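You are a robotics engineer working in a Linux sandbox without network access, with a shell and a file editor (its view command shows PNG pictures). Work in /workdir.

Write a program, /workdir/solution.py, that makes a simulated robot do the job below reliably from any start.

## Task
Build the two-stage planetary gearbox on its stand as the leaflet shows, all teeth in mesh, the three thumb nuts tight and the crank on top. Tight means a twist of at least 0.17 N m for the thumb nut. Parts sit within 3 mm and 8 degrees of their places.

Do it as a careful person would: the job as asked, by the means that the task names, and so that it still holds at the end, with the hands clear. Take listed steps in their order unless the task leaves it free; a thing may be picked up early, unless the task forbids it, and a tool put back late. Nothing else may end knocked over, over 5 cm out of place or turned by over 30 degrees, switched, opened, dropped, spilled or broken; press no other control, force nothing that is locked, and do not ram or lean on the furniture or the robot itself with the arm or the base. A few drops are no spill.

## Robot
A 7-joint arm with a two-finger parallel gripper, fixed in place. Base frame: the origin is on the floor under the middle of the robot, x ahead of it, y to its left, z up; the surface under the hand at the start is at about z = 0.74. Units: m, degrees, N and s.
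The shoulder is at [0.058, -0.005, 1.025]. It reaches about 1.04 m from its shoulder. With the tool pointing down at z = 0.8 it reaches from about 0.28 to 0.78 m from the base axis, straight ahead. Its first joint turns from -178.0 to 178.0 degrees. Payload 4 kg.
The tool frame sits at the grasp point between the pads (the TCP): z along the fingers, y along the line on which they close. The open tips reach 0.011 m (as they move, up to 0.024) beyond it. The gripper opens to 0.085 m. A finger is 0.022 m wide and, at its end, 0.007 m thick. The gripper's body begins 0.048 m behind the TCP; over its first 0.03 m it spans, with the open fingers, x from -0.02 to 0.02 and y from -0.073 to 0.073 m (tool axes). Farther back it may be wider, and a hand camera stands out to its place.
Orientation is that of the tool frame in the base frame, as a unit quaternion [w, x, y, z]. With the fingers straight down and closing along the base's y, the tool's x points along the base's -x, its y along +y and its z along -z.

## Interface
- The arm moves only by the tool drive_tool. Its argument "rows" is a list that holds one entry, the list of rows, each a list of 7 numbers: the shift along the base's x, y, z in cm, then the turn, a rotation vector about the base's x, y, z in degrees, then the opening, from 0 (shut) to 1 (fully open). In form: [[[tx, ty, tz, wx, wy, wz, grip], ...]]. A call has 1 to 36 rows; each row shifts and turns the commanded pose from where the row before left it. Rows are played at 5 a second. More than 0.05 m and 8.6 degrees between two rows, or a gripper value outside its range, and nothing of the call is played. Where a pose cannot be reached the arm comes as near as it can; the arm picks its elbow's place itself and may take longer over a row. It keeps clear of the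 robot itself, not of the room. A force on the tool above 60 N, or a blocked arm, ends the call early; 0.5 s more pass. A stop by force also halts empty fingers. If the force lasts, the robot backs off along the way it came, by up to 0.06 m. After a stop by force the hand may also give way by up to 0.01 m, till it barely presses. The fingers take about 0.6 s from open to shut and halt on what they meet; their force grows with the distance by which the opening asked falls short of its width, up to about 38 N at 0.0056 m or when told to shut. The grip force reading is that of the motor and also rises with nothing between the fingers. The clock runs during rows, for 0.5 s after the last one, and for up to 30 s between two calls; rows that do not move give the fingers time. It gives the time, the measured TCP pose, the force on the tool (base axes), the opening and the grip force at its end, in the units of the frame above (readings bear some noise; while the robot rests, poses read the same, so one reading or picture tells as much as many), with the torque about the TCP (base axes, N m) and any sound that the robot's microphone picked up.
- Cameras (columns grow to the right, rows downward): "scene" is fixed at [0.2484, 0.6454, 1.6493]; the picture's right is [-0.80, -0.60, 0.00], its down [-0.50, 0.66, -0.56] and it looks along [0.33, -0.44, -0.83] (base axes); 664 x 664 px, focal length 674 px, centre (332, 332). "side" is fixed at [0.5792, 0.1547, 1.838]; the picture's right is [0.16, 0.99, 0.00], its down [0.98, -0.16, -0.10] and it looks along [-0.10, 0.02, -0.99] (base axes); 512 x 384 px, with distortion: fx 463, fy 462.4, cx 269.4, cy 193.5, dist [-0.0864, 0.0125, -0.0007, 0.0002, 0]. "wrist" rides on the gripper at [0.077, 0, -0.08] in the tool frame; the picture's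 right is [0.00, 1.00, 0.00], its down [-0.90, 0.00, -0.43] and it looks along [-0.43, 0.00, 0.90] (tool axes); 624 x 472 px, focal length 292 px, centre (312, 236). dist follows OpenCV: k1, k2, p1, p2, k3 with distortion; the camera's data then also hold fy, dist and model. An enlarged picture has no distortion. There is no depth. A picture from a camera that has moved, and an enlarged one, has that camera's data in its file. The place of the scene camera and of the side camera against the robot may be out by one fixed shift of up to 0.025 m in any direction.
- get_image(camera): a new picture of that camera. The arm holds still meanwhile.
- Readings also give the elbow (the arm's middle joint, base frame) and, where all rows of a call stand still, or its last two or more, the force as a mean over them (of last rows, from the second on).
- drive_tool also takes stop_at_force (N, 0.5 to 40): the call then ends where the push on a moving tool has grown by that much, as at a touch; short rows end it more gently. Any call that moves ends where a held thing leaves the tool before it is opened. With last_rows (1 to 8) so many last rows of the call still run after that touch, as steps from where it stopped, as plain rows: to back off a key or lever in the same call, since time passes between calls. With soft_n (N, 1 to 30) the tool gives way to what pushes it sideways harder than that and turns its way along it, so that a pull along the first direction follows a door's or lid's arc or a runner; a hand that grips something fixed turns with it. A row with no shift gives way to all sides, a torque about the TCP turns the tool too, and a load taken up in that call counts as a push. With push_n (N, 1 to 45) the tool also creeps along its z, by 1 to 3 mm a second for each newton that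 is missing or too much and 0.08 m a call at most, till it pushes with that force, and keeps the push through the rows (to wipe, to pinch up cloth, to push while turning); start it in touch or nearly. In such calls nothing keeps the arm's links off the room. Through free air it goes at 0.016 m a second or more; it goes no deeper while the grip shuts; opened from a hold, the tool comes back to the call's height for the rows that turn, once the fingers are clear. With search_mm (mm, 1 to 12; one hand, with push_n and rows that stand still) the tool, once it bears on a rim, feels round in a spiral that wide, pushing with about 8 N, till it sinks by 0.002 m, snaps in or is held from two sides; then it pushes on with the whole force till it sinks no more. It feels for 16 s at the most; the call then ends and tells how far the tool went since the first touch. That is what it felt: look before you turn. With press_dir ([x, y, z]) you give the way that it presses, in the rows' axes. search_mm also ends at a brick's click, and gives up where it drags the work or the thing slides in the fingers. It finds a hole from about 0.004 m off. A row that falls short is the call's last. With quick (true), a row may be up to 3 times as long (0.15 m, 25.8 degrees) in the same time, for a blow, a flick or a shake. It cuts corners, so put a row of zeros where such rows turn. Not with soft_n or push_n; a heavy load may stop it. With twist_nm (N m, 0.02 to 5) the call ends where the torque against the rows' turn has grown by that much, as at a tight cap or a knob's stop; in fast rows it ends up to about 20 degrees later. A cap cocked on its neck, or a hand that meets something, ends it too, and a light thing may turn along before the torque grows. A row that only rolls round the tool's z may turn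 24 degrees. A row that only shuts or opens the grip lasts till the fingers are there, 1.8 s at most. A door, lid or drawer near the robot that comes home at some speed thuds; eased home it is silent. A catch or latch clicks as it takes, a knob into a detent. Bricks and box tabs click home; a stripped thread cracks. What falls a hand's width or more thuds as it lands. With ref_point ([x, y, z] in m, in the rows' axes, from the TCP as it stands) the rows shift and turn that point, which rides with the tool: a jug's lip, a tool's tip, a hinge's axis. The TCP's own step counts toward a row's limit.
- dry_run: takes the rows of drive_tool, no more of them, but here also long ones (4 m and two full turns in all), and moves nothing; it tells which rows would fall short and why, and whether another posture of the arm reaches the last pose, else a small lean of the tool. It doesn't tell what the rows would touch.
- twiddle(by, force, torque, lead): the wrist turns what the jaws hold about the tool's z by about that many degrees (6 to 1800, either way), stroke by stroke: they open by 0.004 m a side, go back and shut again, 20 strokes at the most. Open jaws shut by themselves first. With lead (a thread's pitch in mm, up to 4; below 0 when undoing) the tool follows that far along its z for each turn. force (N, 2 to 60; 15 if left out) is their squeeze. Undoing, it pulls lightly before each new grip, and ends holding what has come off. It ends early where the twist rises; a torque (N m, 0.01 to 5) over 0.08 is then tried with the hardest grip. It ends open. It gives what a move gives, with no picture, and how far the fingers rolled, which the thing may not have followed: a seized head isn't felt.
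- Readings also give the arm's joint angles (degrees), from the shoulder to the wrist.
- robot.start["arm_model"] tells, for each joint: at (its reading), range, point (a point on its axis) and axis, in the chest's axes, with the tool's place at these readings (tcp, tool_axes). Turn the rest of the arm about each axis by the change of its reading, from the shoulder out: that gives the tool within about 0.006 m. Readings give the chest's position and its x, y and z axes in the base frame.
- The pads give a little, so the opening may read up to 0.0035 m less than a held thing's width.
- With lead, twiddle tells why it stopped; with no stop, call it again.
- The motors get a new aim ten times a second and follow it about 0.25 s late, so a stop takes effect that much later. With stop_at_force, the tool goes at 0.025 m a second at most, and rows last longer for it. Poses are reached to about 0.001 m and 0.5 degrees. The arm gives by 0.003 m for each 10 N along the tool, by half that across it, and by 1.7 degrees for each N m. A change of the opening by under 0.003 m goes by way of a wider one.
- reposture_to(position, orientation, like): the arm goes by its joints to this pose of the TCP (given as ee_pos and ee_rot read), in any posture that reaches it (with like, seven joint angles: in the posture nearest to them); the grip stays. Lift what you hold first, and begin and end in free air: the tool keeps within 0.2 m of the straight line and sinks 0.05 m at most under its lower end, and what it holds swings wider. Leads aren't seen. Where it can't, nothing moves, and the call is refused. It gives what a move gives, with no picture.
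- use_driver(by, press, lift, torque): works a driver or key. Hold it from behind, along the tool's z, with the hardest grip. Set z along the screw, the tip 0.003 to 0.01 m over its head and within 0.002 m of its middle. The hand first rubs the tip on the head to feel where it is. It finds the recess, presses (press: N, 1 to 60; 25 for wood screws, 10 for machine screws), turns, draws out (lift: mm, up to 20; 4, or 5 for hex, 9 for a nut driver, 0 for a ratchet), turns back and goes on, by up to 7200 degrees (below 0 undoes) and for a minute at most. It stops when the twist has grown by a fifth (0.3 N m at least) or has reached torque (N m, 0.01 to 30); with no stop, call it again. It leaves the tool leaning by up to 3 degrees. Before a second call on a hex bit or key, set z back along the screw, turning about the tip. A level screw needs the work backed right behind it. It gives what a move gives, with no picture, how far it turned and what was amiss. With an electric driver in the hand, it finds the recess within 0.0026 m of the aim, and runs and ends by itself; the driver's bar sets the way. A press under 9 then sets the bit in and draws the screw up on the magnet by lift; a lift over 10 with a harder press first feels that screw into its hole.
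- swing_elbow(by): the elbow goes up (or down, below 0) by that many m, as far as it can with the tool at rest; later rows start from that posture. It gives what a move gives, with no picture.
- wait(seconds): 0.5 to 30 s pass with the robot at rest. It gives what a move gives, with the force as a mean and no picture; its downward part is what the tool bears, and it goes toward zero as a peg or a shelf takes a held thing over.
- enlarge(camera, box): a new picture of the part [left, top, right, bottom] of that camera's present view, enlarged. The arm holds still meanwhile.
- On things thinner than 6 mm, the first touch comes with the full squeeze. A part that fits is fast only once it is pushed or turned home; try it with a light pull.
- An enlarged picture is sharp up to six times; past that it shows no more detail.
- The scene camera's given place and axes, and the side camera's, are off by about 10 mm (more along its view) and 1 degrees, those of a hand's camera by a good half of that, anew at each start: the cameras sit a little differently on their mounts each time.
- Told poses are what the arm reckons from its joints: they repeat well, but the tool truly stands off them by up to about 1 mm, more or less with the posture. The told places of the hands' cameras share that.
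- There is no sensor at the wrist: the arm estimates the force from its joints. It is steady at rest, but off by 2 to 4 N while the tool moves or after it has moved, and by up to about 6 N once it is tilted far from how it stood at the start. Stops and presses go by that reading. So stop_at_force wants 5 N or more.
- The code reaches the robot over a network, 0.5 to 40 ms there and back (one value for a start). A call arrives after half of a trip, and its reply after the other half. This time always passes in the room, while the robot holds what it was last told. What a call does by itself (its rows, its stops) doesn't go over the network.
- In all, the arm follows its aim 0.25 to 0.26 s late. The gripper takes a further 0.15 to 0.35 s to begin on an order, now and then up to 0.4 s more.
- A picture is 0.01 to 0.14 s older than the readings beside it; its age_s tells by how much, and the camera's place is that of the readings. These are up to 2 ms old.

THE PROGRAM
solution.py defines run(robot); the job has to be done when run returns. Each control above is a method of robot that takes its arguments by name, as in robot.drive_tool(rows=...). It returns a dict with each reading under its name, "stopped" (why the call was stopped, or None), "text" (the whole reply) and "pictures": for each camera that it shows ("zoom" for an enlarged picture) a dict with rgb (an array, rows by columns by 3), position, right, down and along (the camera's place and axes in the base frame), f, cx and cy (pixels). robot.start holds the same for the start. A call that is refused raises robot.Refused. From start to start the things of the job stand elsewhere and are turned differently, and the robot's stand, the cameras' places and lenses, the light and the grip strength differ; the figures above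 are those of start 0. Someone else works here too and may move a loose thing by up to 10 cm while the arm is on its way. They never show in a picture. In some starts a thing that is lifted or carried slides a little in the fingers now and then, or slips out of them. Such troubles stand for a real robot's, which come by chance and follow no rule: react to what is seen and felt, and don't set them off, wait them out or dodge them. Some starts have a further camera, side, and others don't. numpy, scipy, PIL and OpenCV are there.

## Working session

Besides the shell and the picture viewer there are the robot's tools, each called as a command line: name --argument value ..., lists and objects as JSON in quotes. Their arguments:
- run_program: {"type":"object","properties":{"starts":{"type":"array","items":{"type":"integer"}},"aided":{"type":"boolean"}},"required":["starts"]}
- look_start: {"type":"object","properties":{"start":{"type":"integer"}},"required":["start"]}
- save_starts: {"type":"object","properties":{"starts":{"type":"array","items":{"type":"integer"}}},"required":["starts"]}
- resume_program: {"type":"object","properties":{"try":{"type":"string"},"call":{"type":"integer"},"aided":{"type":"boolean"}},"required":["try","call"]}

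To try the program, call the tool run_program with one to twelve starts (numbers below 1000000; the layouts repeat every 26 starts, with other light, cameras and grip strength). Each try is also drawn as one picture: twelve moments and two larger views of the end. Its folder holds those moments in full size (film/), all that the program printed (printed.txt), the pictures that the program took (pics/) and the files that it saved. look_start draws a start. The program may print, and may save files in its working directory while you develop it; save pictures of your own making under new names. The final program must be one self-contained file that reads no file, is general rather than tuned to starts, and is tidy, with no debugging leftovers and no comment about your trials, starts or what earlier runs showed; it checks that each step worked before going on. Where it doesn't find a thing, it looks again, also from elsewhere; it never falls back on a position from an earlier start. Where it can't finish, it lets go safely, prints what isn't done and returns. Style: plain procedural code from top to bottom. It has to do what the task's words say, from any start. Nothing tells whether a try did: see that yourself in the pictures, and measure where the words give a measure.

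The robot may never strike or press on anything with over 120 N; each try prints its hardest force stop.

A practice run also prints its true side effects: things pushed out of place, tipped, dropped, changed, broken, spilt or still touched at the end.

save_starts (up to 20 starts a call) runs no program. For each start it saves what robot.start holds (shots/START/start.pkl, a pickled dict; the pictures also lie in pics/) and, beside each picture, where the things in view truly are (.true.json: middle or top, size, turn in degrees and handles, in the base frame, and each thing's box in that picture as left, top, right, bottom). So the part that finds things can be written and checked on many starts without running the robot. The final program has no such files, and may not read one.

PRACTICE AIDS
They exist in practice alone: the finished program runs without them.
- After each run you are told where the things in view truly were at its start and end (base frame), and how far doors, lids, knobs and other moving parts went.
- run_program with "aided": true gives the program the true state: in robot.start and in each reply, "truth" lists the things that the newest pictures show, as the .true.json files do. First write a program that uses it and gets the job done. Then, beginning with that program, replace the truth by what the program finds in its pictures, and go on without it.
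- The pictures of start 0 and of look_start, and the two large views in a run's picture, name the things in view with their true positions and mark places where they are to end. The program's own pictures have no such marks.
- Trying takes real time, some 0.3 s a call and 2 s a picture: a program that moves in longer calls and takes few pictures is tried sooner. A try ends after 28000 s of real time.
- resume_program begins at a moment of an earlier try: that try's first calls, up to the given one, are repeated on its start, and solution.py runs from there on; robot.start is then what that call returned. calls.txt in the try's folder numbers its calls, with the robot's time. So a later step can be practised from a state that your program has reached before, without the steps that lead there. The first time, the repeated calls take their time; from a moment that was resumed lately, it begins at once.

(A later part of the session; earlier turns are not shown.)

run_program --starts '[13,14,15,16,17,18,19,20,21,22,23,24]'

```text
start 13: the program ran to its end; ended at 1296 s after 495 calls; force stops 0; side effects: none; picture: runs/034_start13/film.png
truly, at the start (base frame, m): planet gear middle [0.504, 0.46, 0.75], turned 33.0 degrees; planet gear middle [0.675, 0.511, 0.75], turned 93.0 degrees; planet gear middle [0.715, 0.377, 0.75], turned 96.0 degrees; planet carrier middle [0.427, 0.309, 0.752], turned -99.0 degrees; sun gear middle [0.416, 0.476, 0.755], turned 141.0 degrees; ring gear middle [0.577, 0.296, 0.745], turned -95.0 degrees; planet gear middle [0.753, -0.146, 0.75], turned -179.0 degrees; planet gear middle [0.633, -0.237, 0.75], turned -133.0 degrees; planet gear middle [0.55, -0.195, 0.75], turned 145.0 degrees; planet carrier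 middle [0.426, -0.095, 0.752], turned -141.0 degrees; sun gear middle [0.463, -0.285, 0.755], turned 180.0 degrees; ring gear middle [0.599, -0.062, 0.745], turned -91.0 degrees; spacer middle [0.442, 0.221, 0.75], turned -122.0 degrees; spacer middle [0.365, 0.456, 0.75], turned -161.0 degrees; spacer middle [0.435, 0.086, 0.75], turned -142.0 degrees; crank middle [0.64, 0.427, 0.757], turned -132.0 degrees
truly, at the end (base frame, m): planet gear middle [0.58, 0.146, 0.781], turned 45.0 degrees; planet gear middle [0.535, 0.12, 0.811], turned 47.0 degrees; planet gear middle [0.581, 0.146, 0.811], turned 106.0 degrees; planet carrier middle [0.558, 0.12, 0.805], turned -91.0 degrees; sun gear middle [0.565, 0.12, 0.816], turned 89.0 degrees; ring gear middle [0.56, 0.111, 0.806], turned 150.0 degrees; planet gear middle [0.58, 0.094, 0.811], turned 106.0 degrees; planet gear middle [0.58, 0.094, 0.781], turned -164.0 degrees; planet gear middle [0.536, 0.12, 0.781], turned -136.0 degrees; planet carrier middle [0.558, 0.12, 0.775], turned -91.0 degrees; sun gear middle [0.565, 0.12, 0.786], turned -150.0 degrees; ring gear middle [0.576, 0.12, 0.776], turned -90.0 degrees; spacer middle [0.531, 0.178, 0.791], turned 142.0 degrees; spacer middle [0.633, 0.12, 0.791], turned -156.0 degrees; spacer middle [0.531, 0.062, 0.791], turned -97.0 degrees; crank middle [0.565, 0.117, 0.839], turned -90.0 degrees
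The gearbox is built.

start 14: the program ran to its end; ended at 1224 s after 454 calls; force stops 0; side effects: none; picture: runs/034_start14/film.png
truly, at the start (base frame, m): planet gear middle [0.596, 0.628, 0.75], turned 49.0 degrees; planet gear middle [0.53, 0.61, 0.75], turned -126.0 degrees; planet gear middle [0.399, 0.661, 0.75], turned 119.0 degrees; planet carrier middle [0.442, 0.577, 0.752], turned -17.0 degrees; sun gear middle [0.473, 0.45, 0.755], turned 33.0 degrees; ring gear middle [0.597, 0.45, 0.745], turned 172.0 degrees; planet gear middle [0.677, -0.077, 0.75], turned 46.0 degrees; planet gear middle [0.613, -0.078, 0.75], turned -153.0 degrees; planet gear middle [0.516, -0.085, 0.75], turned 87.0 degrees; planet carrier middle [0.41, 0.194, 0.752], turned -100.0 degrees; sun gear middle [0.369, -0.04, 0.755], turned 130.0 degrees; ring gear middle [0.598, 0.079, 0.745], turned 0.0 degrees; spacer middle [0.418, 0.261, 0.75], turned -30.0 degrees; spacer middle [0.44, 0.509, 0.75], turned -36.0 degrees; spacer middle [0.494, 0.129, 0.75], turned 155.0 degrees; crank middle [0.421, 0.338, 0.757], turned -158.0 degrees
truly, at the end (base frame, m): planet gear middle [0.58, 0.244, 0.811], turned 17.0 degrees; planet gear middle [0.535, 0.27, 0.811], turned 167.0 degrees; planet gear middle [0.58, 0.296, 0.811], turned 76.0 degrees; planet carrier middle [0.557, 0.27, 0.805], turned -90.0 degrees; sun gear middle [0.565, 0.27, 0.786], turned 30.0 degrees; ring gear middle [0.56, 0.261, 0.776], turned 150.0 degrees; planet gear middle [0.535, 0.27, 0.781], turned 134.0 degrees; planet gear middle [0.58, 0.244, 0.781], turned 164.0 degrees; planet gear middle [0.58, 0.296, 0.781], turned 164.0 degrees; planet carrier middle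 [0.557, 0.27, 0.775], turned -90.0 degrees; sun gear middle [0.565, 0.27, 0.816], turned -150.0 degrees; ring gear middle [0.56, 0.279, 0.806], turned 30.0 degrees; spacer middle [0.531, 0.328, 0.791], turned 43.0 degrees; spacer middle [0.633, 0.27, 0.791], turned -98.0 degrees; spacer middle [0.531, 0.211, 0.791], turned -175.0 degrees; crank middle [0.565, 0.268, 0.839], turned -90.0 degrees
The gearbox is built.

start 15: the program ran to its end; ended at 1415 s after 521 calls; force stops 0; side effects: none; picture: runs/034_start15/film.png
truly, at the start (base frame, m): planet gear middle [0.7, 0.557, 0.75], turned -21.0 degrees; planet gear middle [0.504, 0.566, 0.75], turned 100.0 degrees; planet gear middle [0.338, 0.474, 0.75], turned -79.0 degrees; planet carrier middle [0.351, 0.394, 0.752], turned 85.0 degrees; sun gear middle [0.597, 0.449, 0.755], turned -72.0 degrees; ring gear middle [0.489, 0.384, 0.745], turned 94.0 degrees; planet gear middle [0.418, -0.281, 0.75], turned -125.0 degrees; planet gear middle [0.325, -0.186, 0.75], turned -173.0 degrees; planet gear middle [0.473, -0.207, 0.75], turned -163.0 degrees; planet carrier middle [0.393, -0.087, 0.752], turned 89.0 degrees; sun gear middle [0.556, -0.188, 0.755], turned 97.0 degrees; ring gear middle [0.533, -0.009, 0.745], turned -163.0 degrees; spacer middle [0.327, 0.065, 0.75], turned 4.0 degrees; spacer middle [0.607, 0.289, 0.75], turned 27.0 degrees; spacer middle [0.612, 0.345, 0.75], turned 131.0 degrees; crank middle [0.366, 0.575, 0.757], turned -13.0 degrees
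truly, at the end (base frame, m): planet gear middle [0.53, 0.144, 0.811], turned -133.0 degrees; planet gear middle [0.485, 0.17, 0.811], turned 16.0 degrees; planet gear middle [0.53, 0.196, 0.811], turned -104.0 degrees; planet carrier middle [0.519, 0.164, 0.775], turned 30.0 degrees; sun gear middle [0.515, 0.17, 0.816], turned -90.0 degrees; ring gear middle [0.51, 0.179, 0.806], turned 30.0 degrees; planet gear middle [0.53, 0.144, 0.781], turned -12.0 degrees; planet gear middle [0.485, 0.17, 0.781], turned 166.0 degrees; planet gear middle [0.53, 0.196, 0.781], turned -72.0 degrees; planet carrier middle [0.519, 0.177, 0.805], turned 150.0 degrees; sun gear middle [0.515, 0.17, 0.786], turned 150.0 degrees; ring gear middle [0.526, 0.17, 0.776], turned -90.0 degrees; spacer middle [0.481, 0.111, 0.791], turned 51.0 degrees; spacer middle [0.583, 0.17, 0.791], turned -49.0 degrees; spacer middle [0.481, 0.229, 0.791], turned 116.0 degrees; crank middle [0.515, 0.167, 0.839], turned -90.0 degrees
The gearbox is built.

start 16: the program ran to its end; ended at 1468 s after 542 calls; force stops 0; side effects: none; picture: runs/034_start16/film.png
truly, at the start (base frame, m): planet gear middle [0.483, 0.505, 0.75], turned -15.0 degrees; planet gear middle [0.467, 0.338, 0.75], turned -176.0 degrees; planet gear middle [0.686, 0.587, 0.75], turned 33.0 degrees; planet carrier middle [0.468, 0.181, 0.752], turned -110.0 degrees; sun gear middle [0.761, 0.518, 0.755], turned 84.0 degrees; ring gear middle [0.621, 0.468, 0.745], turned -88.0 degrees; planet gear middle [0.43, -0.034, 0.75], turned -153.0 degrees; planet gear middle [0.704, -0.171, 0.75], turned -1.0 degrees; planet gear middle [0.57, -0.186, 0.75], turned -48.0 degrees; planet carrier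 middle [0.51, 0.068, 0.752], turned 108.0 degrees; sun gear middle [0.483, -0.096, 0.755], turned 83.0 degrees; ring gear middle [0.644, -0.027, 0.745], turned -84.0 degrees; spacer middle [0.697, 0.342, 0.75], turned -119.0 degrees; spacer middle [0.439, 0.427, 0.75], turned -138.0 degrees; spacer middle [0.489, -0.006, 0.75], turned -28.0 degrees; crank middle [0.493, 0.59, 0.757], turned -63.0 degrees
truly, at the end (base frame, m): planet gear middle [0.63, 0.247, 0.811], turned 46.0 degrees; planet gear middle [0.63, 0.246, 0.781], turned -165.0 degrees; planet gear middle [0.585, 0.221, 0.811], turned 15.0 degrees; planet carrier middle [0.608, 0.22, 0.775], turned -90.0 degrees; sun gear middle [0.615, 0.221, 0.816], turned 30.0 degrees; ring gear middle [0.61, 0.211, 0.806], turned 150.0 degrees; planet gear middle [0.585, 0.22, 0.781], turned -135.0 degrees; planet gear middle [0.63, 0.195, 0.811], turned -46.0 degrees; planet gear middle [0.63, 0.194, 0.781], turned -44.0 degrees; planet carrier middle [0.619, 0.227, 0.805], turned 150.0 degrees; sun gear middle [0.615, 0.221, 0.786], turned 90.0 degrees; ring gear middle [0.626, 0.221, 0.776], turned -90.0 degrees; spacer middle [0.682, 0.22, 0.791], turned 160.0 degrees; spacer middle [0.581, 0.279, 0.791], turned -80.0 degrees; spacer middle [0.581, 0.162, 0.791], turned 55.0 degrees; crank middle [0.614, 0.218, 0.839], turned -90.0 degrees
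The gearbox is built.

start 17: the program ran to its end; ended at 1491 s after 573 calls; force stops 0; side effects: none; picture: runs/034_start17/film.png
truly, at the start (base frame, m): planet gear middle [0.638, 0.448, 0.75], turned 110.0 degrees; planet gear middle [0.613, 0.542, 0.75], turned 18.0 degrees; planet gear middle [0.705, 0.466, 0.75], turned -10.0 degrees; planet carrier middle [0.395, 0.348, 0.752], turned 117.0 degrees; sun gear middle [0.47, 0.558, 0.755], turned 143.0 degrees; ring gear middle [0.53, 0.407, 0.745], turned -177.0 degrees; planet gear middle [0.49, -0.16, 0.75], turned -116.0 degrees; planet gear middle [0.423, -0.271, 0.75], turned 79.0 degrees; planet gear middle [0.614, -0.22, 0.75], turned 130.0 degrees; planet carrier middle [0.37, 0.004, 0.752], turned -90.0 degrees; sun gear middle [0.383, 0.086, 0.755], turned -177.0 degrees; ring gear middle [0.532, -0.003, 0.745], turned -90.0 degrees; spacer middle [0.438, 0.014, 0.75], turned -64.0 degrees; spacer middle [0.338, 0.547, 0.75], turned 43.0 degrees; spacer middle [0.478, 0.283, 0.75], turned -61.0 degrees; crank middle [0.396, 0.474, 0.757], turned 130.0 degrees
truly, at the end (base frame, m): planet gear middle [0.53, 0.196, 0.811], turned 73.0 degrees; planet gear middle [0.486, 0.17, 0.811], turned -46.0 degrees; planet gear middle [0.53, 0.144, 0.811], turned 102.0 degrees; planet carrier middle [0.519, 0.177, 0.805], turned 150.0 degrees; sun gear middle [0.515, 0.17, 0.816], turned 30.0 degrees; ring gear middle [0.51, 0.161, 0.776], turned 150.0 degrees; planet gear middle [0.53, 0.144, 0.781], turned -137.0 degrees; planet gear middle [0.53, 0.196, 0.781], turned -167.0 degrees; planet gear middle [0.485, 0.17, 0.781], turned -136.0 degrees; planet carrier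 middle [0.508, 0.17, 0.775], turned -89.0 degrees; sun gear middle [0.515, 0.17, 0.786], turned -150.0 degrees; ring gear middle [0.526, 0.17, 0.806], turned -90.0 degrees; spacer middle [0.482, 0.111, 0.791], turned 10.0 degrees; spacer middle [0.583, 0.17, 0.791], turned 157.0 degrees; spacer middle [0.482, 0.229, 0.791], turned -75.0 degrees; crank middle [0.515, 0.168, 0.839], turned -90.0 degrees
The gearbox is built.

start 18: the program ran to its end; ended at 1626 s after 608 calls; force stops 0; side effects: none; picture: runs/034_start18/film.png
truly, at the start (base frame, m): planet gear middle [0.199, 0.612, 0.75], turned 88.0 degrees; planet gear middle [0.117, 0.572, 0.75], turned 31.0 degrees; planet gear middle [0.148, 0.67, 0.75], turned -16.0 degrees; planet carrier middle [0.201, 0.407, 0.752], turned 62.0 degrees; sun gear middle [0.336, 0.706, 0.755], turned 109.0 degrees; ring gear middle [0.287, 0.52, 0.745], turned -49.0 degrees; planet gear middle [0.688, 0.093, 0.75], turned 40.0 degrees; planet gear middle [0.735, 0.246, 0.75], turned 139.0 degrees; planet gear middle [0.784, 0.173, 0.75], turned -94.0 degrees; planet carrier middle [0.406, 0.166, 0.752], turned -41.0 degrees; sun gear middle [0.594, 0.056, 0.755], turned 56.0 degrees; ring gear middle [0.572, 0.23, 0.745], turned 117.0 degrees; spacer middle [0.241, 0.346, 0.75], turned -134.0 degrees; spacer middle [0.277, 0.382, 0.75], turned -24.0 degrees; spacer middle [0.498, 0.442, 0.75], turned 71.0 degrees; crank middle [0.263, 0.683, 0.757], turned 148.0 degrees
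truly, at the end (base frame, m): planet gear middle [0.413, 0.407, 0.781], turned 119.0 degrees; planet gear middle [0.4, 0.357, 0.781], turned 30.0 degrees; planet gear middle [0.413, 0.407, 0.811], turned 59.0 degrees; planet carrier middle [0.428, 0.377, 0.805], turned 76.0 degrees; sun gear middle [0.421, 0.378, 0.816], turned 136.0 degrees; ring gear middle [0.428, 0.386, 0.776], turned -45.0 degrees; planet gear middle [0.45, 0.37, 0.781], turned 31.0 degrees; planet gear middle [0.4, 0.357, 0.811], turned -150.0 degrees; planet gear middle [0.449, 0.371, 0.811], turned -121.0 degrees; planet carrier middle [0.416, 0.373, 0.775], turned -45.0 degrees; sun gear middle [0.421, 0.378, 0.786], turned 76.0 degrees; ring gear middle [0.411, 0.381, 0.806], turned 75.0 degrees; spacer middle [0.355, 0.396, 0.791], turned 150.0 degrees; spacer middle [0.438, 0.313, 0.791], turned 70.0 degrees; spacer middle [0.469, 0.426, 0.791], turned 70.0 degrees; crank middle [0.422, 0.376, 0.839], turned -45.0 degrees
The gearbox is built.

start 19: the program ran to its end; ended at 1457 s after 549 calls; force stops 0; side effects: none; picture: runs/034_start19/film.png
truly, at the start (base frame, m): planet gear middle [0.301, 0.699, 0.75], turned -73.0 degrees; planet gear middle [0.267, 0.754, 0.75], turned -139.0 degrees; planet gear middle [0.209, 0.658, 0.75], turned 71.0 degrees; planet carrier middle [0.118, 0.511, 0.752], turned 121.0 degrees; sun gear middle [0.076, 0.597, 0.755], turned 136.0 degrees; ring gear middle [0.284, 0.548, 0.745], turned -44.0 degrees; planet gear middle [0.62, -0.006, 0.75], turned 61.0 degrees; planet gear middle [0.741, 0.152, 0.75], turned -136.0 degrees; planet gear middle [0.656, 0.063, 0.75], turned -172.0 degrees; planet carrier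 middle [0.473, 0.143, 0.752], turned 127.0 degrees; sun gear middle [0.546, 0.02, 0.755], turned -22.0 degrees; ring gear middle [0.555, 0.254, 0.745], turned 65.0 degrees; spacer middle [0.329, 0.458, 0.75], turned 55.0 degrees; spacer middle [0.365, 0.489, 0.75], turned 64.0 degrees; spacer middle [0.429, 0.197, 0.75], turned -68.0 degrees; crank middle [0.195, 0.361, 0.757], turned 148.0 degrees
truly, at the end (base frame, m): planet gear middle [0.399, 0.356, 0.811], turned -32.0 degrees; planet gear middle [0.413, 0.407, 0.811], turned 91.0 degrees; planet gear middle [0.413, 0.408, 0.781], turned 90.0 degrees; planet carrier middle [0.428, 0.377, 0.775], turned 75.0 degrees; sun gear middle [0.421, 0.378, 0.816], turned 136.0 degrees; ring gear middle [0.428, 0.385, 0.806], turned -45.0 degrees; planet gear middle [0.45, 0.371, 0.811], turned 118.0 degrees; planet gear middle [0.45, 0.371, 0.781], turned -180.0 degrees; planet gear middle [0.4, 0.357, 0.781], turned -89.0 degrees; planet carrier middle [0.428, 0.376, 0.805], turned 76.0 degrees; sun gear middle [0.421, 0.378, 0.786], turned 16.0 degrees; ring gear middle [0.411, 0.381, 0.776], turned 75.0 degrees; spacer middle [0.356, 0.396, 0.791], turned 69.0 degrees; spacer middle [0.468, 0.426, 0.791], turned -26.0 degrees; spacer middle [0.439, 0.313, 0.791], turned 12.0 degrees; crank middle [0.423, 0.376, 0.839], turned -44.0 degrees
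The gearbox is built.

start 20: the program ran to its end; ended at 1713 s after 589 calls; force stops 0; side effects: none; picture: runs/034_start20/film.png
truly, at the start (base frame, m): planet gear middle [0.756, 0.48, 0.75], turned 60.0 degrees; planet gear middle [0.565, 0.553, 0.75], turned -112.0 degrees; planet gear middle [0.707, 0.396, 0.75], turned -101.0 degrees; planet carrier middle [0.458, 0.428, 0.752], turned -91.0 degrees; sun gear middle [0.409, 0.564, 0.755], turned -90.0 degrees; ring gear middle [0.585, 0.408, 0.745], turned -94.0 degrees; planet gear middle [0.475, -0.173, 0.75], turned 161.0 degrees; planet gear middle [0.572, -0.212, 0.75], turned -43.0 degrees; planet gear middle [0.702, -0.146, 0.75], turned -110.0 degrees; planet carrier middle [0.441, 0.021, 0.752], turned -145.0 degrees; sun gear middle [0.468, -0.097, 0.755], turned 179.0 degrees; ring gear middle [0.592, -0.027, 0.745], turned -95.0 degrees; spacer middle [0.509, 0.573, 0.75], turned -133.0 degrees; spacer middle [0.402, 0.479, 0.75], turned 36.0 degrees; spacer middle [0.451, 0.514, 0.75], turned 48.0 degrees; crank middle [0.65, 0.575, 0.757], turned -59.0 degrees
truly, at the end (base frame, m): planet gear middle [0.58, 0.144, 0.811], turned 165.0 degrees; planet gear middle [0.536, 0.17, 0.811], turned -165.0 degrees; planet gear middle [0.581, 0.196, 0.811], turned -105.0 degrees; planet carrier middle [0.558, 0.171, 0.805], turned -91.0 degrees; sun gear middle [0.565, 0.17, 0.786], turned -150.0 degrees; ring gear middle [0.56, 0.161, 0.806], turned 150.0 degrees; planet gear middle [0.58, 0.196, 0.781], turned -107.0 degrees; planet gear middle [0.581, 0.144, 0.781], turned -76.0 degrees; planet gear middle [0.535, 0.17, 0.781], turned -46.0 degrees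; planet carrier middle [0.558, 0.17, 0.775], turned -89.0 degrees; sun gear middle [0.565, 0.17, 0.816], turned -150.0 degrees; ring gear middle [0.576, 0.17, 0.776], turned -90.0 degrees; spacer middle [0.531, 0.112, 0.791], turned -140.0 degrees; spacer middle [0.531, 0.229, 0.791], turned -74.0 degrees; spacer middle [0.633, 0.17, 0.791], turned 22.0 degrees; crank middle [0.565, 0.168, 0.839], turned -90.0 degrees
The gearbox is built.

start 21: the program ran to its end; ended at 1526 s after 570 calls; force stops 0; side effects: none; picture: runs/034_start21/film.png
truly, at the start (base frame, m): planet gear middle [0.917, -0.123, 0.75], turned 89.0 degrees; planet gear middle [0.854, -0.06, 0.75], turned 103.0 degrees; planet gear middle [0.852, -0.252, 0.75], turned -101.0 degrees; planet carrier middle [0.625, -0.052, 0.752], turned -29.0 degrees; sun gear middle [0.708, -0.028, 0.755], turned 27.0 degrees; ring gear middle [0.744, -0.149, 0.745], turned -133.0 degrees; planet gear middle [0.387, -0.66, 0.75], turned 176.0 degrees; planet gear middle [0.17, -0.58, 0.75], turned 75.0 degrees; planet gear middle [0.34, -0.56, 0.75], turned -147.0 degrees; planet carrier middle [0.213, -0.448, 0.752], turned -147.0 degrees; sun gear middle [0.464, -0.511, 0.755], turned 121.0 degrees; ring gear middle [0.36, -0.376, 0.745], turned 140.0 degrees; spacer middle [0.465, -0.168, 0.75], turned -122.0 degrees; spacer middle [0.481, -0.238, 0.75], turned -94.0 degrees; spacer middle [0.428, -0.198, 0.75], turned 6.0 degrees; crank middle [0.765, 0.023, 0.757], turned -8.0 degrees
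truly, at the end (base frame, m): planet gear middle [0.548, -0.344, 0.811], turned -1.0 degrees; planet gear middle [0.534, -0.294, 0.811], turned 32.0 degrees; planet gear middle [0.584, -0.307, 0.811], turned -89.0 degrees; planet carrier middle [0.554, -0.322, 0.775], turned -14.0 degrees; sun gear middle [0.555, -0.315, 0.816], turned 46.0 degrees; ring gear middle [0.563, -0.322, 0.806], turned -135.0 degrees; planet gear middle [0.584, -0.307, 0.781], turned -91.0 degrees; planet gear middle [0.548, -0.344, 0.781], turned 119.0 degrees; planet gear middle [0.534, -0.294, 0.781], turned -61.0 degrees; planet carrier middle [0.55, -0.31, 0.805], turned -134.0 degrees; sun gear middle [0.555, -0.315, 0.786], turned 106.0 degrees; ring gear middle [0.545, -0.318, 0.776], turned 105.0 degrees; spacer middle [0.573, -0.25, 0.791], turned 161.0 degrees; spacer middle [0.603, -0.363, 0.791], turned -71.0 degrees; spacer middle [0.489, -0.333, 0.791], turned -40.0 degrees; crank middle [0.553, -0.317, 0.839], turned -135.0 degrees
The gearbox is built.

start 22: the program ran to its end; ended at 1383 s after 516 calls; force stops 0; side effects: none; picture: runs/034_start22/film.png
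truly, at the start (base frame, m): planet gear middle [0.693, 0.342, 0.75], turned -114.0 degrees; planet gear middle [0.45, 0.153, 0.75], turned -174.0 degrees; planet gear middle [0.69, 0.422, 0.75], turned -110.0 degrees; planet carrier middle [0.412, 0.356, 0.752], turned -134.0 degrees; sun gear middle [0.758, 0.383, 0.755], turned 68.0 degrees; ring gear middle [0.567, 0.278, 0.745], turned -87.0 degrees; planet gear middle [0.542, -0.305, 0.75], turned -5.0 degrees; planet gear middle [0.37, -0.133, 0.75], turned 115.0 degrees; planet gear middle [0.693, -0.305, 0.75], turned -3.0 degrees; planet carrier middle [0.443, -0.183, 0.752], turned -89.0 degrees; sun gear middle [0.636, -0.27, 0.755], turned 86.0 degrees; ring gear middle [0.587, -0.111, 0.745], turned -99.0 degrees; spacer middle [0.595, 0.418, 0.75], turned -122.0 degrees; spacer middle [0.449, 0.095, 0.75], turned -99.0 degrees; spacer middle [0.465, -0.011, 0.75], turned -172.0 degrees; crank middle [0.5, 0.475, 0.757], turned 169.0 degrees
truly, at the end (base frame, m): planet gear middle [0.579, 0.096, 0.811], turned -74.0 degrees; planet gear middle [0.58, 0.096, 0.781], turned -135.0 degrees; planet gear middle [0.58, 0.044, 0.811], turned 167.0 degrees; planet carrier middle [0.569, 0.077, 0.775], turned 150.0 degrees; sun gear middle [0.565, 0.07, 0.816], turned 90.0 degrees; ring gear middle [0.576, 0.07, 0.806], turned -90.0 degrees; planet gear middle [0.58, 0.044, 0.781], turned -15.0 degrees; planet gear middle [0.535, 0.07, 0.811], turned 135.0 degrees; planet gear middle [0.535, 0.07, 0.781], turned 75.0 degrees; planet carrier middle [0.557, 0.07, 0.805], turned -90.0 degrees; sun gear middle [0.565, 0.07, 0.786], turned 90.0 degrees; ring gear middle [0.576, 0.07, 0.776], turned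 -90.0 degrees; spacer middle [0.531, 0.13, 0.791], turned -139.0 degrees; spacer middle [0.531, 0.012, 0.791], turned -42.0 degrees; spacer middle [0.633, 0.07, 0.791], turned -154.0 degrees; crank middle [0.565, 0.067, 0.839], turned -89.0 degrees
The gearbox is built.

start 23: the program ran to its end; ended at 1321 s after 503 calls; force stops 0; side effects: none; picture: runs/034_start23/film.png
truly, at the start (base frame, m): planet gear middle [0.647, 0.588, 0.75], turned -65.0 degrees; planet gear middle [0.641, 0.461, 0.75], turned 154.0 degrees; planet gear middle [0.76, 0.488, 0.75], turned -41.0 degrees; planet carrier middle [0.466, 0.391, 0.752], turned -103.0 degrees; sun gear middle [0.499, 0.308, 0.755], turned -67.0 degrees; ring gear middle [0.647, 0.345, 0.745], turned -88.0 degrees; planet gear middle [0.585, -0.161, 0.75], turned 100.0 degrees; planet gear middle [0.482, -0.253, 0.75], turned 7.0 degrees; planet gear middle [0.685, -0.223, 0.75], turned -119.0 degrees; planet carrier middle [0.464, -0.044, 0.752], turned -87.0 degrees; sun gear middle [0.463, -0.18, 0.755], turned -168.0 degrees; ring gear middle [0.629, -0.019, 0.745], turned 124.0 degrees; spacer middle [0.526, 0.557, 0.75], turned 146.0 degrees; spacer middle [0.486, 0.488, 0.75], turned -180.0 degrees; spacer middle [0.493, 0.126, 0.75], turned -76.0 degrees; crank middle [0.544, 0.486, 0.757], turned -54.0 degrees
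truly, at the end (base frame, m): planet gear middle [0.585, 0.17, 0.811], turned -107.0 degrees; planet gear middle [0.63, 0.196, 0.811], turned -167.0 degrees; planet gear middle [0.63, 0.143, 0.811], turned -135.0 degrees; planet carrier middle [0.608, 0.17, 0.775], turned -91.0 degrees; sun gear middle [0.615, 0.17, 0.816], turned -30.0 degrees; ring gear middle [0.625, 0.17, 0.806], turned -90.0 degrees; planet gear middle [0.63, 0.144, 0.781], turned -164.0 degrees; planet gear middle [0.631, 0.197, 0.781], turned 106.0 degrees; planet gear middle [0.585, 0.17, 0.781], turned -135.0 degrees; planet carrier middle [0.607, 0.17, 0.805], turned -90.0 degrees; sun gear middle [0.615, 0.17, 0.786], turned -150.0 degrees; ring gear middle [0.61, 0.161, 0.776], turned 150.0 degrees; spacer middle [0.683, 0.17, 0.791], turned 108.0 degrees; spacer middle [0.581, 0.229, 0.791], turned 156.0 degrees; spacer middle [0.581, 0.111, 0.791], turned -17.0 degrees; crank middle [0.615, 0.167, 0.839], turned -90.0 degrees
The gearbox is built.

start 24: the program ran to its end; ended at 1506 s after 525 calls; force stops 0; side effects: none; picture: runs/034_start24/film.png
truly, at the start (base frame, m): planet gear middle [0.741, 0.329, 0.75], turned 89.0 degrees; planet gear middle [0.465, 0.286, 0.75], turned -85.0 degrees; planet gear middle [0.689, 0.347, 0.75], turned 7.0 degrees; planet carrier middle [0.514, 0.2, 0.752], turned -98.0 degrees; sun gear middle [0.75, 0.436, 0.755], turned -149.0 degrees; ring gear middle [0.638, 0.235, 0.745], turned -93.0 degrees; planet gear middle [0.55, -0.366, 0.75], turned -170.0 degrees; planet gear middle [0.506, -0.267, 0.75], turned 22.0 degrees; planet gear middle [0.706, -0.319, 0.75], turned 43.0 degrees; planet carrier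 middle [0.476, -0.094, 0.752], turned 88.0 degrees; sun gear middle [0.474, -0.343, 0.755], turned 98.0 degrees; ring gear middle [0.635, -0.178, 0.745], turned -86.0 degrees; spacer middle [0.52, 0.317, 0.75], turned -21.0 degrees; spacer middle [0.486, 0.099, 0.75], turned -31.0 degrees; spacer middle [0.434, 0.371, 0.75], turned 9.0 degrees; crank middle [0.604, 0.363, 0.757], turned 58.0 degrees
truly, at the end (base frame, m): planet gear middle [0.631, 0.046, 0.811], turned 166.0 degrees; planet gear middle [0.631, 0.047, 0.781], turned -44.0 degrees; planet gear middle [0.586, 0.02, 0.811], turned -17.0 degrees; planet carrier middle [0.608, 0.02, 0.775], turned -90.0 degrees; sun gear middle [0.615, 0.02, 0.816], turned 149.0 degrees; ring gear middle [0.625, 0.02, 0.806], turned -90.0 degrees; planet gear middle [0.586, 0.02, 0.781], turned -106.0 degrees; planet gear middle [0.63, -0.006, 0.781], turned 14.0 degrees; planet gear middle [0.63, -0.006, 0.811], turned 45.0 degrees; planet carrier middle [0.62, 0.014, 0.805], turned 29.0 degrees; sun gear middle [0.615, 0.02, 0.786], turned 90.0 degrees; ring gear middle [0.626, 0.02, 0.776], turned -90.0 degrees; spacer middle [0.683, 0.02, 0.791], turned -49.0 degrees; spacer middle [0.581, -0.038, 0.791], turned -48.0 degrees; spacer middle [0.581, 0.079, 0.791], turned -100.0 degrees; crank middle [0.616, 0.017, 0.839], turned -91.0 degrees
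The gearbox is built.
```

```bash
cd /workdir && md5sum solution.py tmp/final_034.py && ls runs/034_start13 && ls runs/034_start13/film && ls runs/034_start13/pics | tail -6 && head -5 runs/034_start13/calls.txt && for r in runs/034_*; do echo "$r: $(cat $r/printed.txt | tr '\n' ' ') | $(awk '{ $1=""; $2=""; $3=""; print }' $r/calls.txt | sort | uniq -c | sort -rn | tr -s ' ' | tr '\n' ';' | cut -c1-400)"; done
```

```text
501e81672bdd99f016b06abd49288387  solution.py
501e81672bdd99f016b06abd49288387  tmp/final_034.py
calls.txt
film
film.png
pics
printed.txt
solution.py
00_0s.png
01_38s.png
02_85s.png
03_121s.png
04_175s.png
05_251s.png
06_312s.png
07_431s.png
08_593s.png
09_884s.png
10_1104s.png
11_1296s.png
535_zoom.json
535_zoom.png
543_zoom.json
543_zoom.png
549_zoom.json
549_zoom.png
1 5.3 s drive_tool
2 5.3 s enlarge
3 10.2 s drive_tool
4 10.2 s enlarge
5 13.5 s drive_tool
runs/034_start13: The gearbox is built.  |  379 drive_tool; 106 enlarge; 9 twiddle; 1 get_image;
runs/034_start14: The gearbox is built.  |  346 drive_tool; 97 enlarge; 10 twiddle; 1 get_image;
runs/034_start15: The gearbox is built.  |  397 drive_tool; 112 enlarge; 10 twiddle; 1 swing_elbow; 1 get_image;
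runs/034_start16: The gearbox is built.  |  410 drive_tool; 120 enlarge; 10 twiddle; 1 swing_elbow; 1 get_image;
runs/034_start17: The gearbox is built.  |  431 drive_tool; 131 enlarge; 9 twiddle; 1 swing_elbow; 1 get_image;
runs/034_start18: The gearbox is built.  |  440 drive_tool; 156 enlarge; 10 twiddle; 1 swing_elbow; 1 get_image;
runs/034_start19: The gearbox is built.  |  404 drive_tool; 131 enlarge; 12 twiddle; 1 swing_elbow; 1 get_image;
runs/034_start20: The gearbox is built.  |  440 drive_tool; 136 enlarge; 12 twiddle; 1 get_image;
runs/034_start21: The gearbox is built.  |  436 drive_tool; 121 enlarge; 12 twiddle; 1 get_image;
runs/034_start22: The gearbox is built.  |  394 drive_tool; 110 enlarge; 10 twiddle; 1 swing_elbow; 1 get_image;
runs/034_start23: The gearbox is built.  |  384 drive_tool; 107 enlarge; 10 twiddle; 1 reposture_to; 1 get_image;
runs/034_start24: The gearbox is built.  |  394 drive_tool; 119 enlarge; 11 twiddle; 1 get_image;
```

View /workdir/runs/034_start18/film.png

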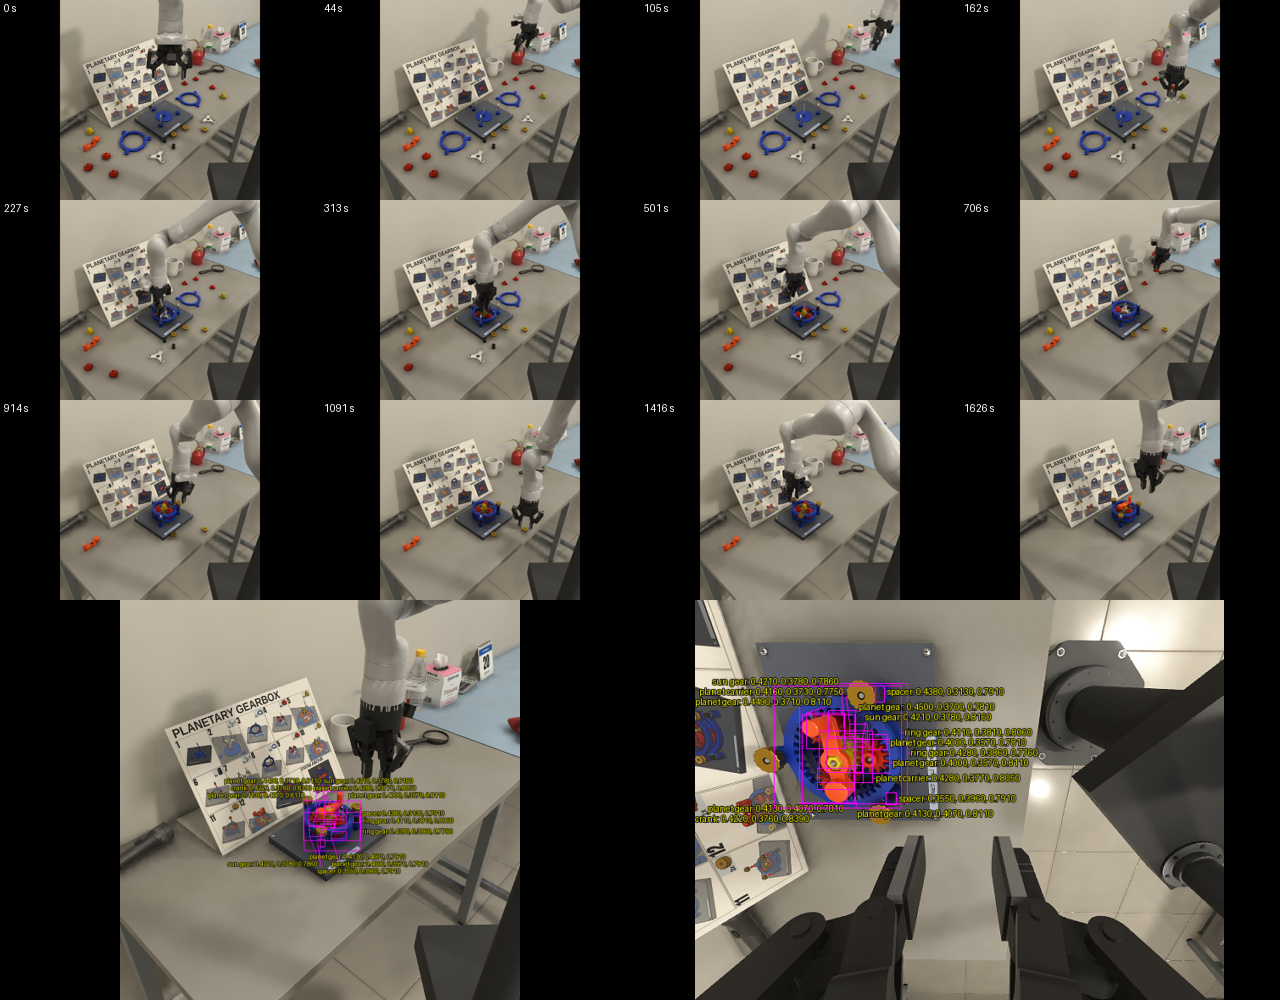

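```bash
cd /workdir && cat runs/034_start13/pics/549_zoom.json | head -c 900; echo; python3 - <<'E'
import glob
from PIL import Image, ImageDraw
W=416;H=315
M=Image.new('RGB',(W*4,H*3)); L=Image.new('RGB',(W*4,H*3))
for i,s in enumerate(range(13,25)):
    pics=sorted(glob.glob(f'runs/034_start{s}/pics/*.png'),key=lambda f:int(f.split('/')[-1].split('_')[0]))
    im=Image.open([p for p in pics if 'zoom' in p][-1]).convert('RGB').resize((W,H)); ImageDraw.Draw(im).text((4,4),str(s),fill=(255,0,255)); M.paste(im,(i%4*W,i//4*H))
    w=[p for p in pics if 'wrist' in p and not p.split('/')[-1].startswith('000')]
    im=Image.open(w[0]).convert('RGB').crop((92,0,532,333)).resize((W,H)); ImageDraw.Draw(im).text((4,4),str(s),fill=(255,0,255)); L.paste(im,(i%4*W,i//4*H))
M.save('tmp/end034.png'); L.save('tmp/leaf034.png')
E
```

```text
{"position": [0.5652, 0.1977, 0.9703], "right": [1.0, 0.0014, -0.0081], "down": [0.0048, -0.8976, 0.4408], "along": [-0.0067, -0.4408, -0.8975], "f": 650.3, "cx": 296.4, "cy": 213.7, "age_s": 0.046}
```

View /workdir/tmp/end034.png

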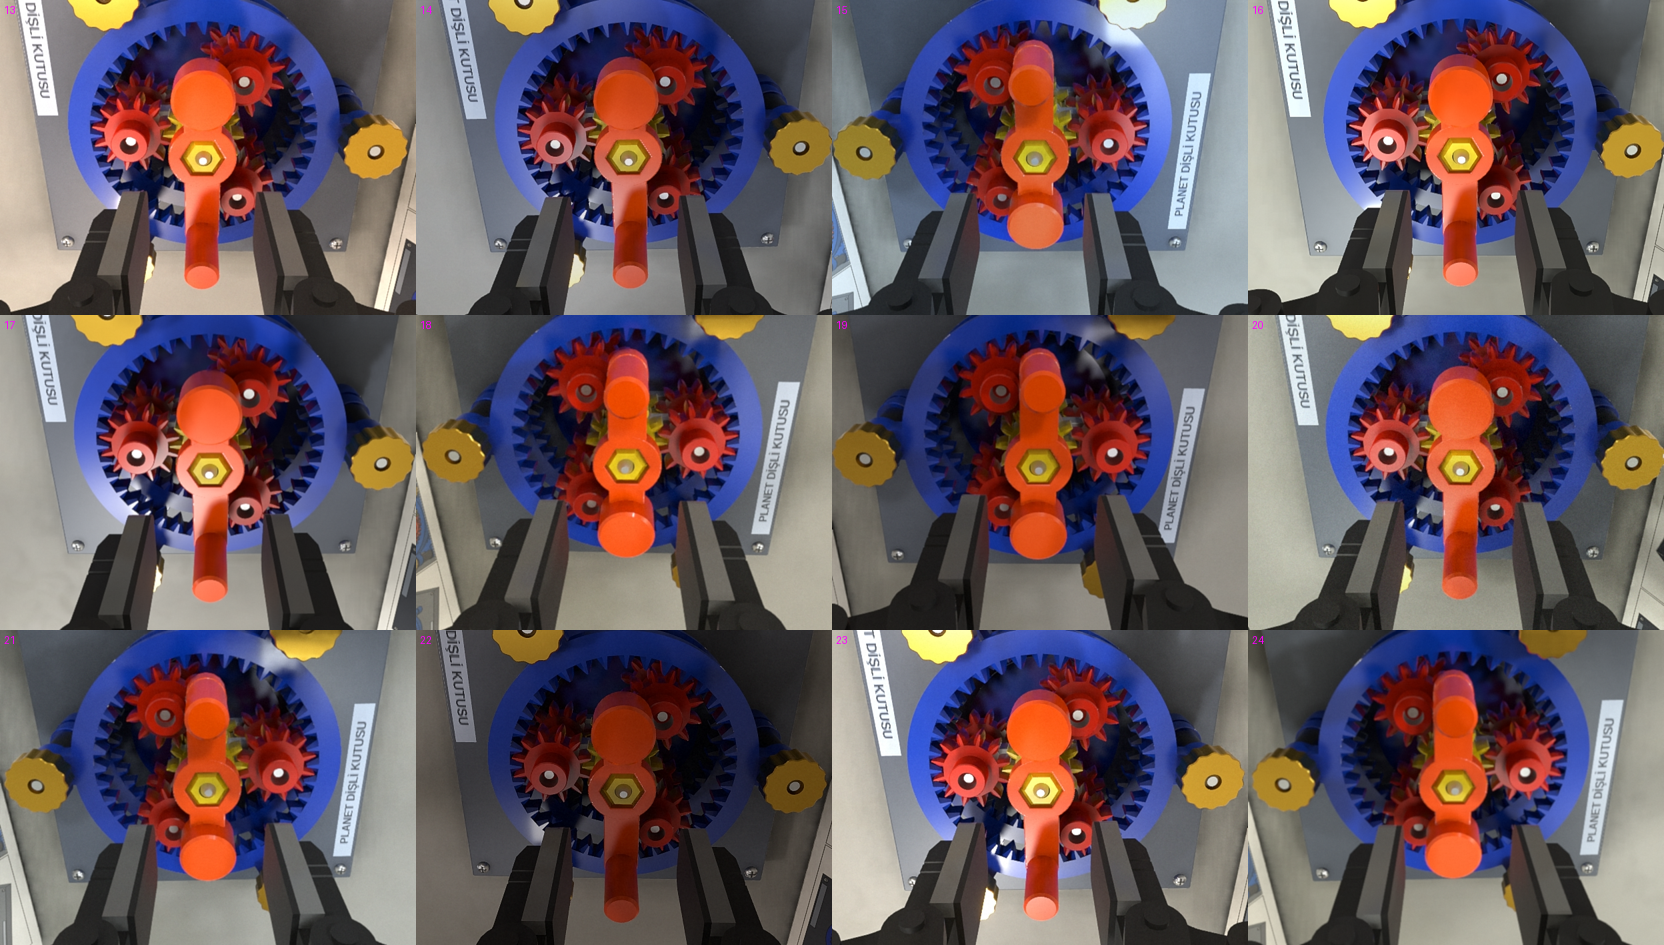

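View /workdir/tmp/leaf034.png

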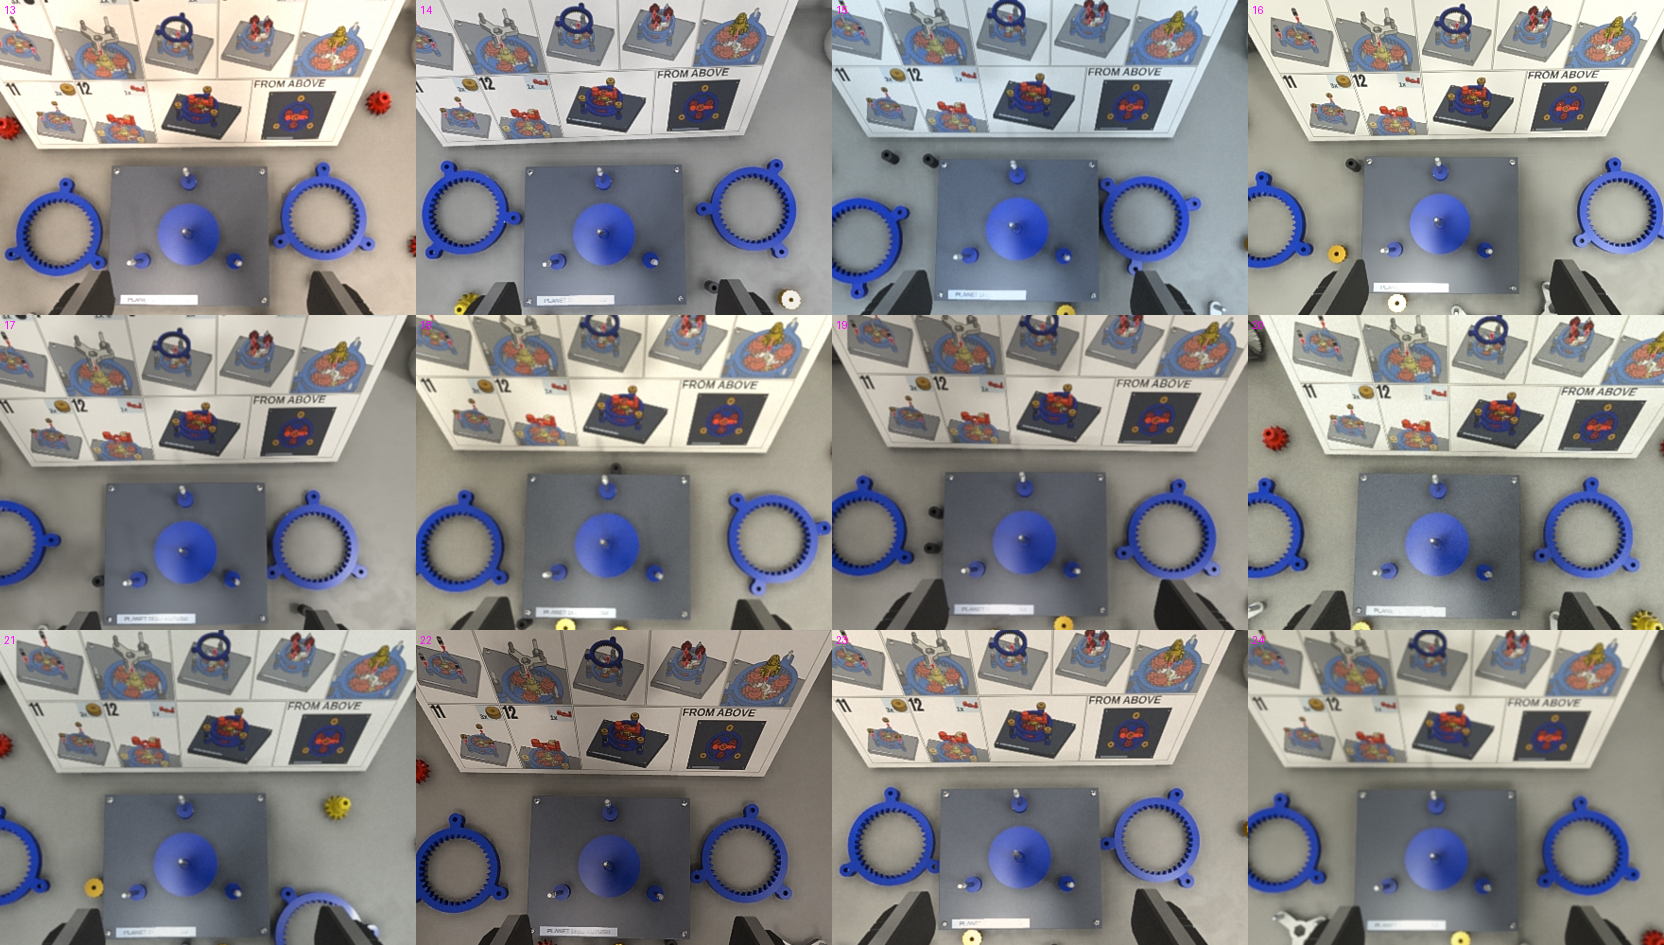

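```bash
cd /workdir; md5sum solution.py; ls runs | grep '^034'; ls runs/034_start18 runs/034_start18/pics | head -40; head -30 runs/034_start18/calls.txt; cat runs/034_start18/printed.txt; wc -l solution.py
```

```text
501e81672bdd99f016b06abd49288387  solution.py
034_start13
034_start14
034_start15
034_start16
034_start17
034_start18
034_start19
034_start20
034_start21
034_start22
034_start23
034_start24
runs/034_start18:
calls.txt
film
film.png
pics
printed.txt
solution.py

runs/034_start18/pics:
000_scene.json
000_scene.png
000_side.json
000_side.png
000_wrist.json
000_wrist.png
002_zoom.json
002_zoom.png
005_zoom.json
005_zoom.png
007_zoom.json
007_zoom.png
010_zoom.json
010_zoom.png
012_zoom.json
012_zoom.png
015_zoom.json
015_zoom.png
017_zoom.json
017_zoom.png
020_zoom.json
020_zoom.png
022_zoom.json
022_zoom.png
025_wrist.json
025_wrist.png
027_zoom.json
027_zoom.png
030_zoom.json
030_zoom.png
032_zoom.json
1 3.8 s drive_tool
2 3.8 s enlarge
3 8.8 s drive_tool
4 8.9 s enlarge
5 12.1 s drive_tool
6 12.1 s enlarge
7 15.1 s drive_tool
8 15.1 s enlarge
9 18.5 s drive_tool
10 18.6 s enlarge
11 20.9 s drive_tool
12 21.0 s enlarge
13 25.5 s drive_tool
14 25.5 s enlarge
15 28.6 s drive_tool
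16 28.6 s enlarge
17 31.9 s drive_tool
18 31.9 s enlarge
19 37.3 s drive_tool
20 37.3 s get_image
21 39.2 s drive_tool
22 39.2 s enlarge
23 43.9 s drive_tool
24 43.9 s enlarge
25 47.3 s drive_tool
26 47.3 s enlarge
27 51.6 s drive_tool
28 51.6 s enlarge
29 57.4 s drive_tool
30 57.4 s enlarge
The gearbox is built.
1917 solution.py
```

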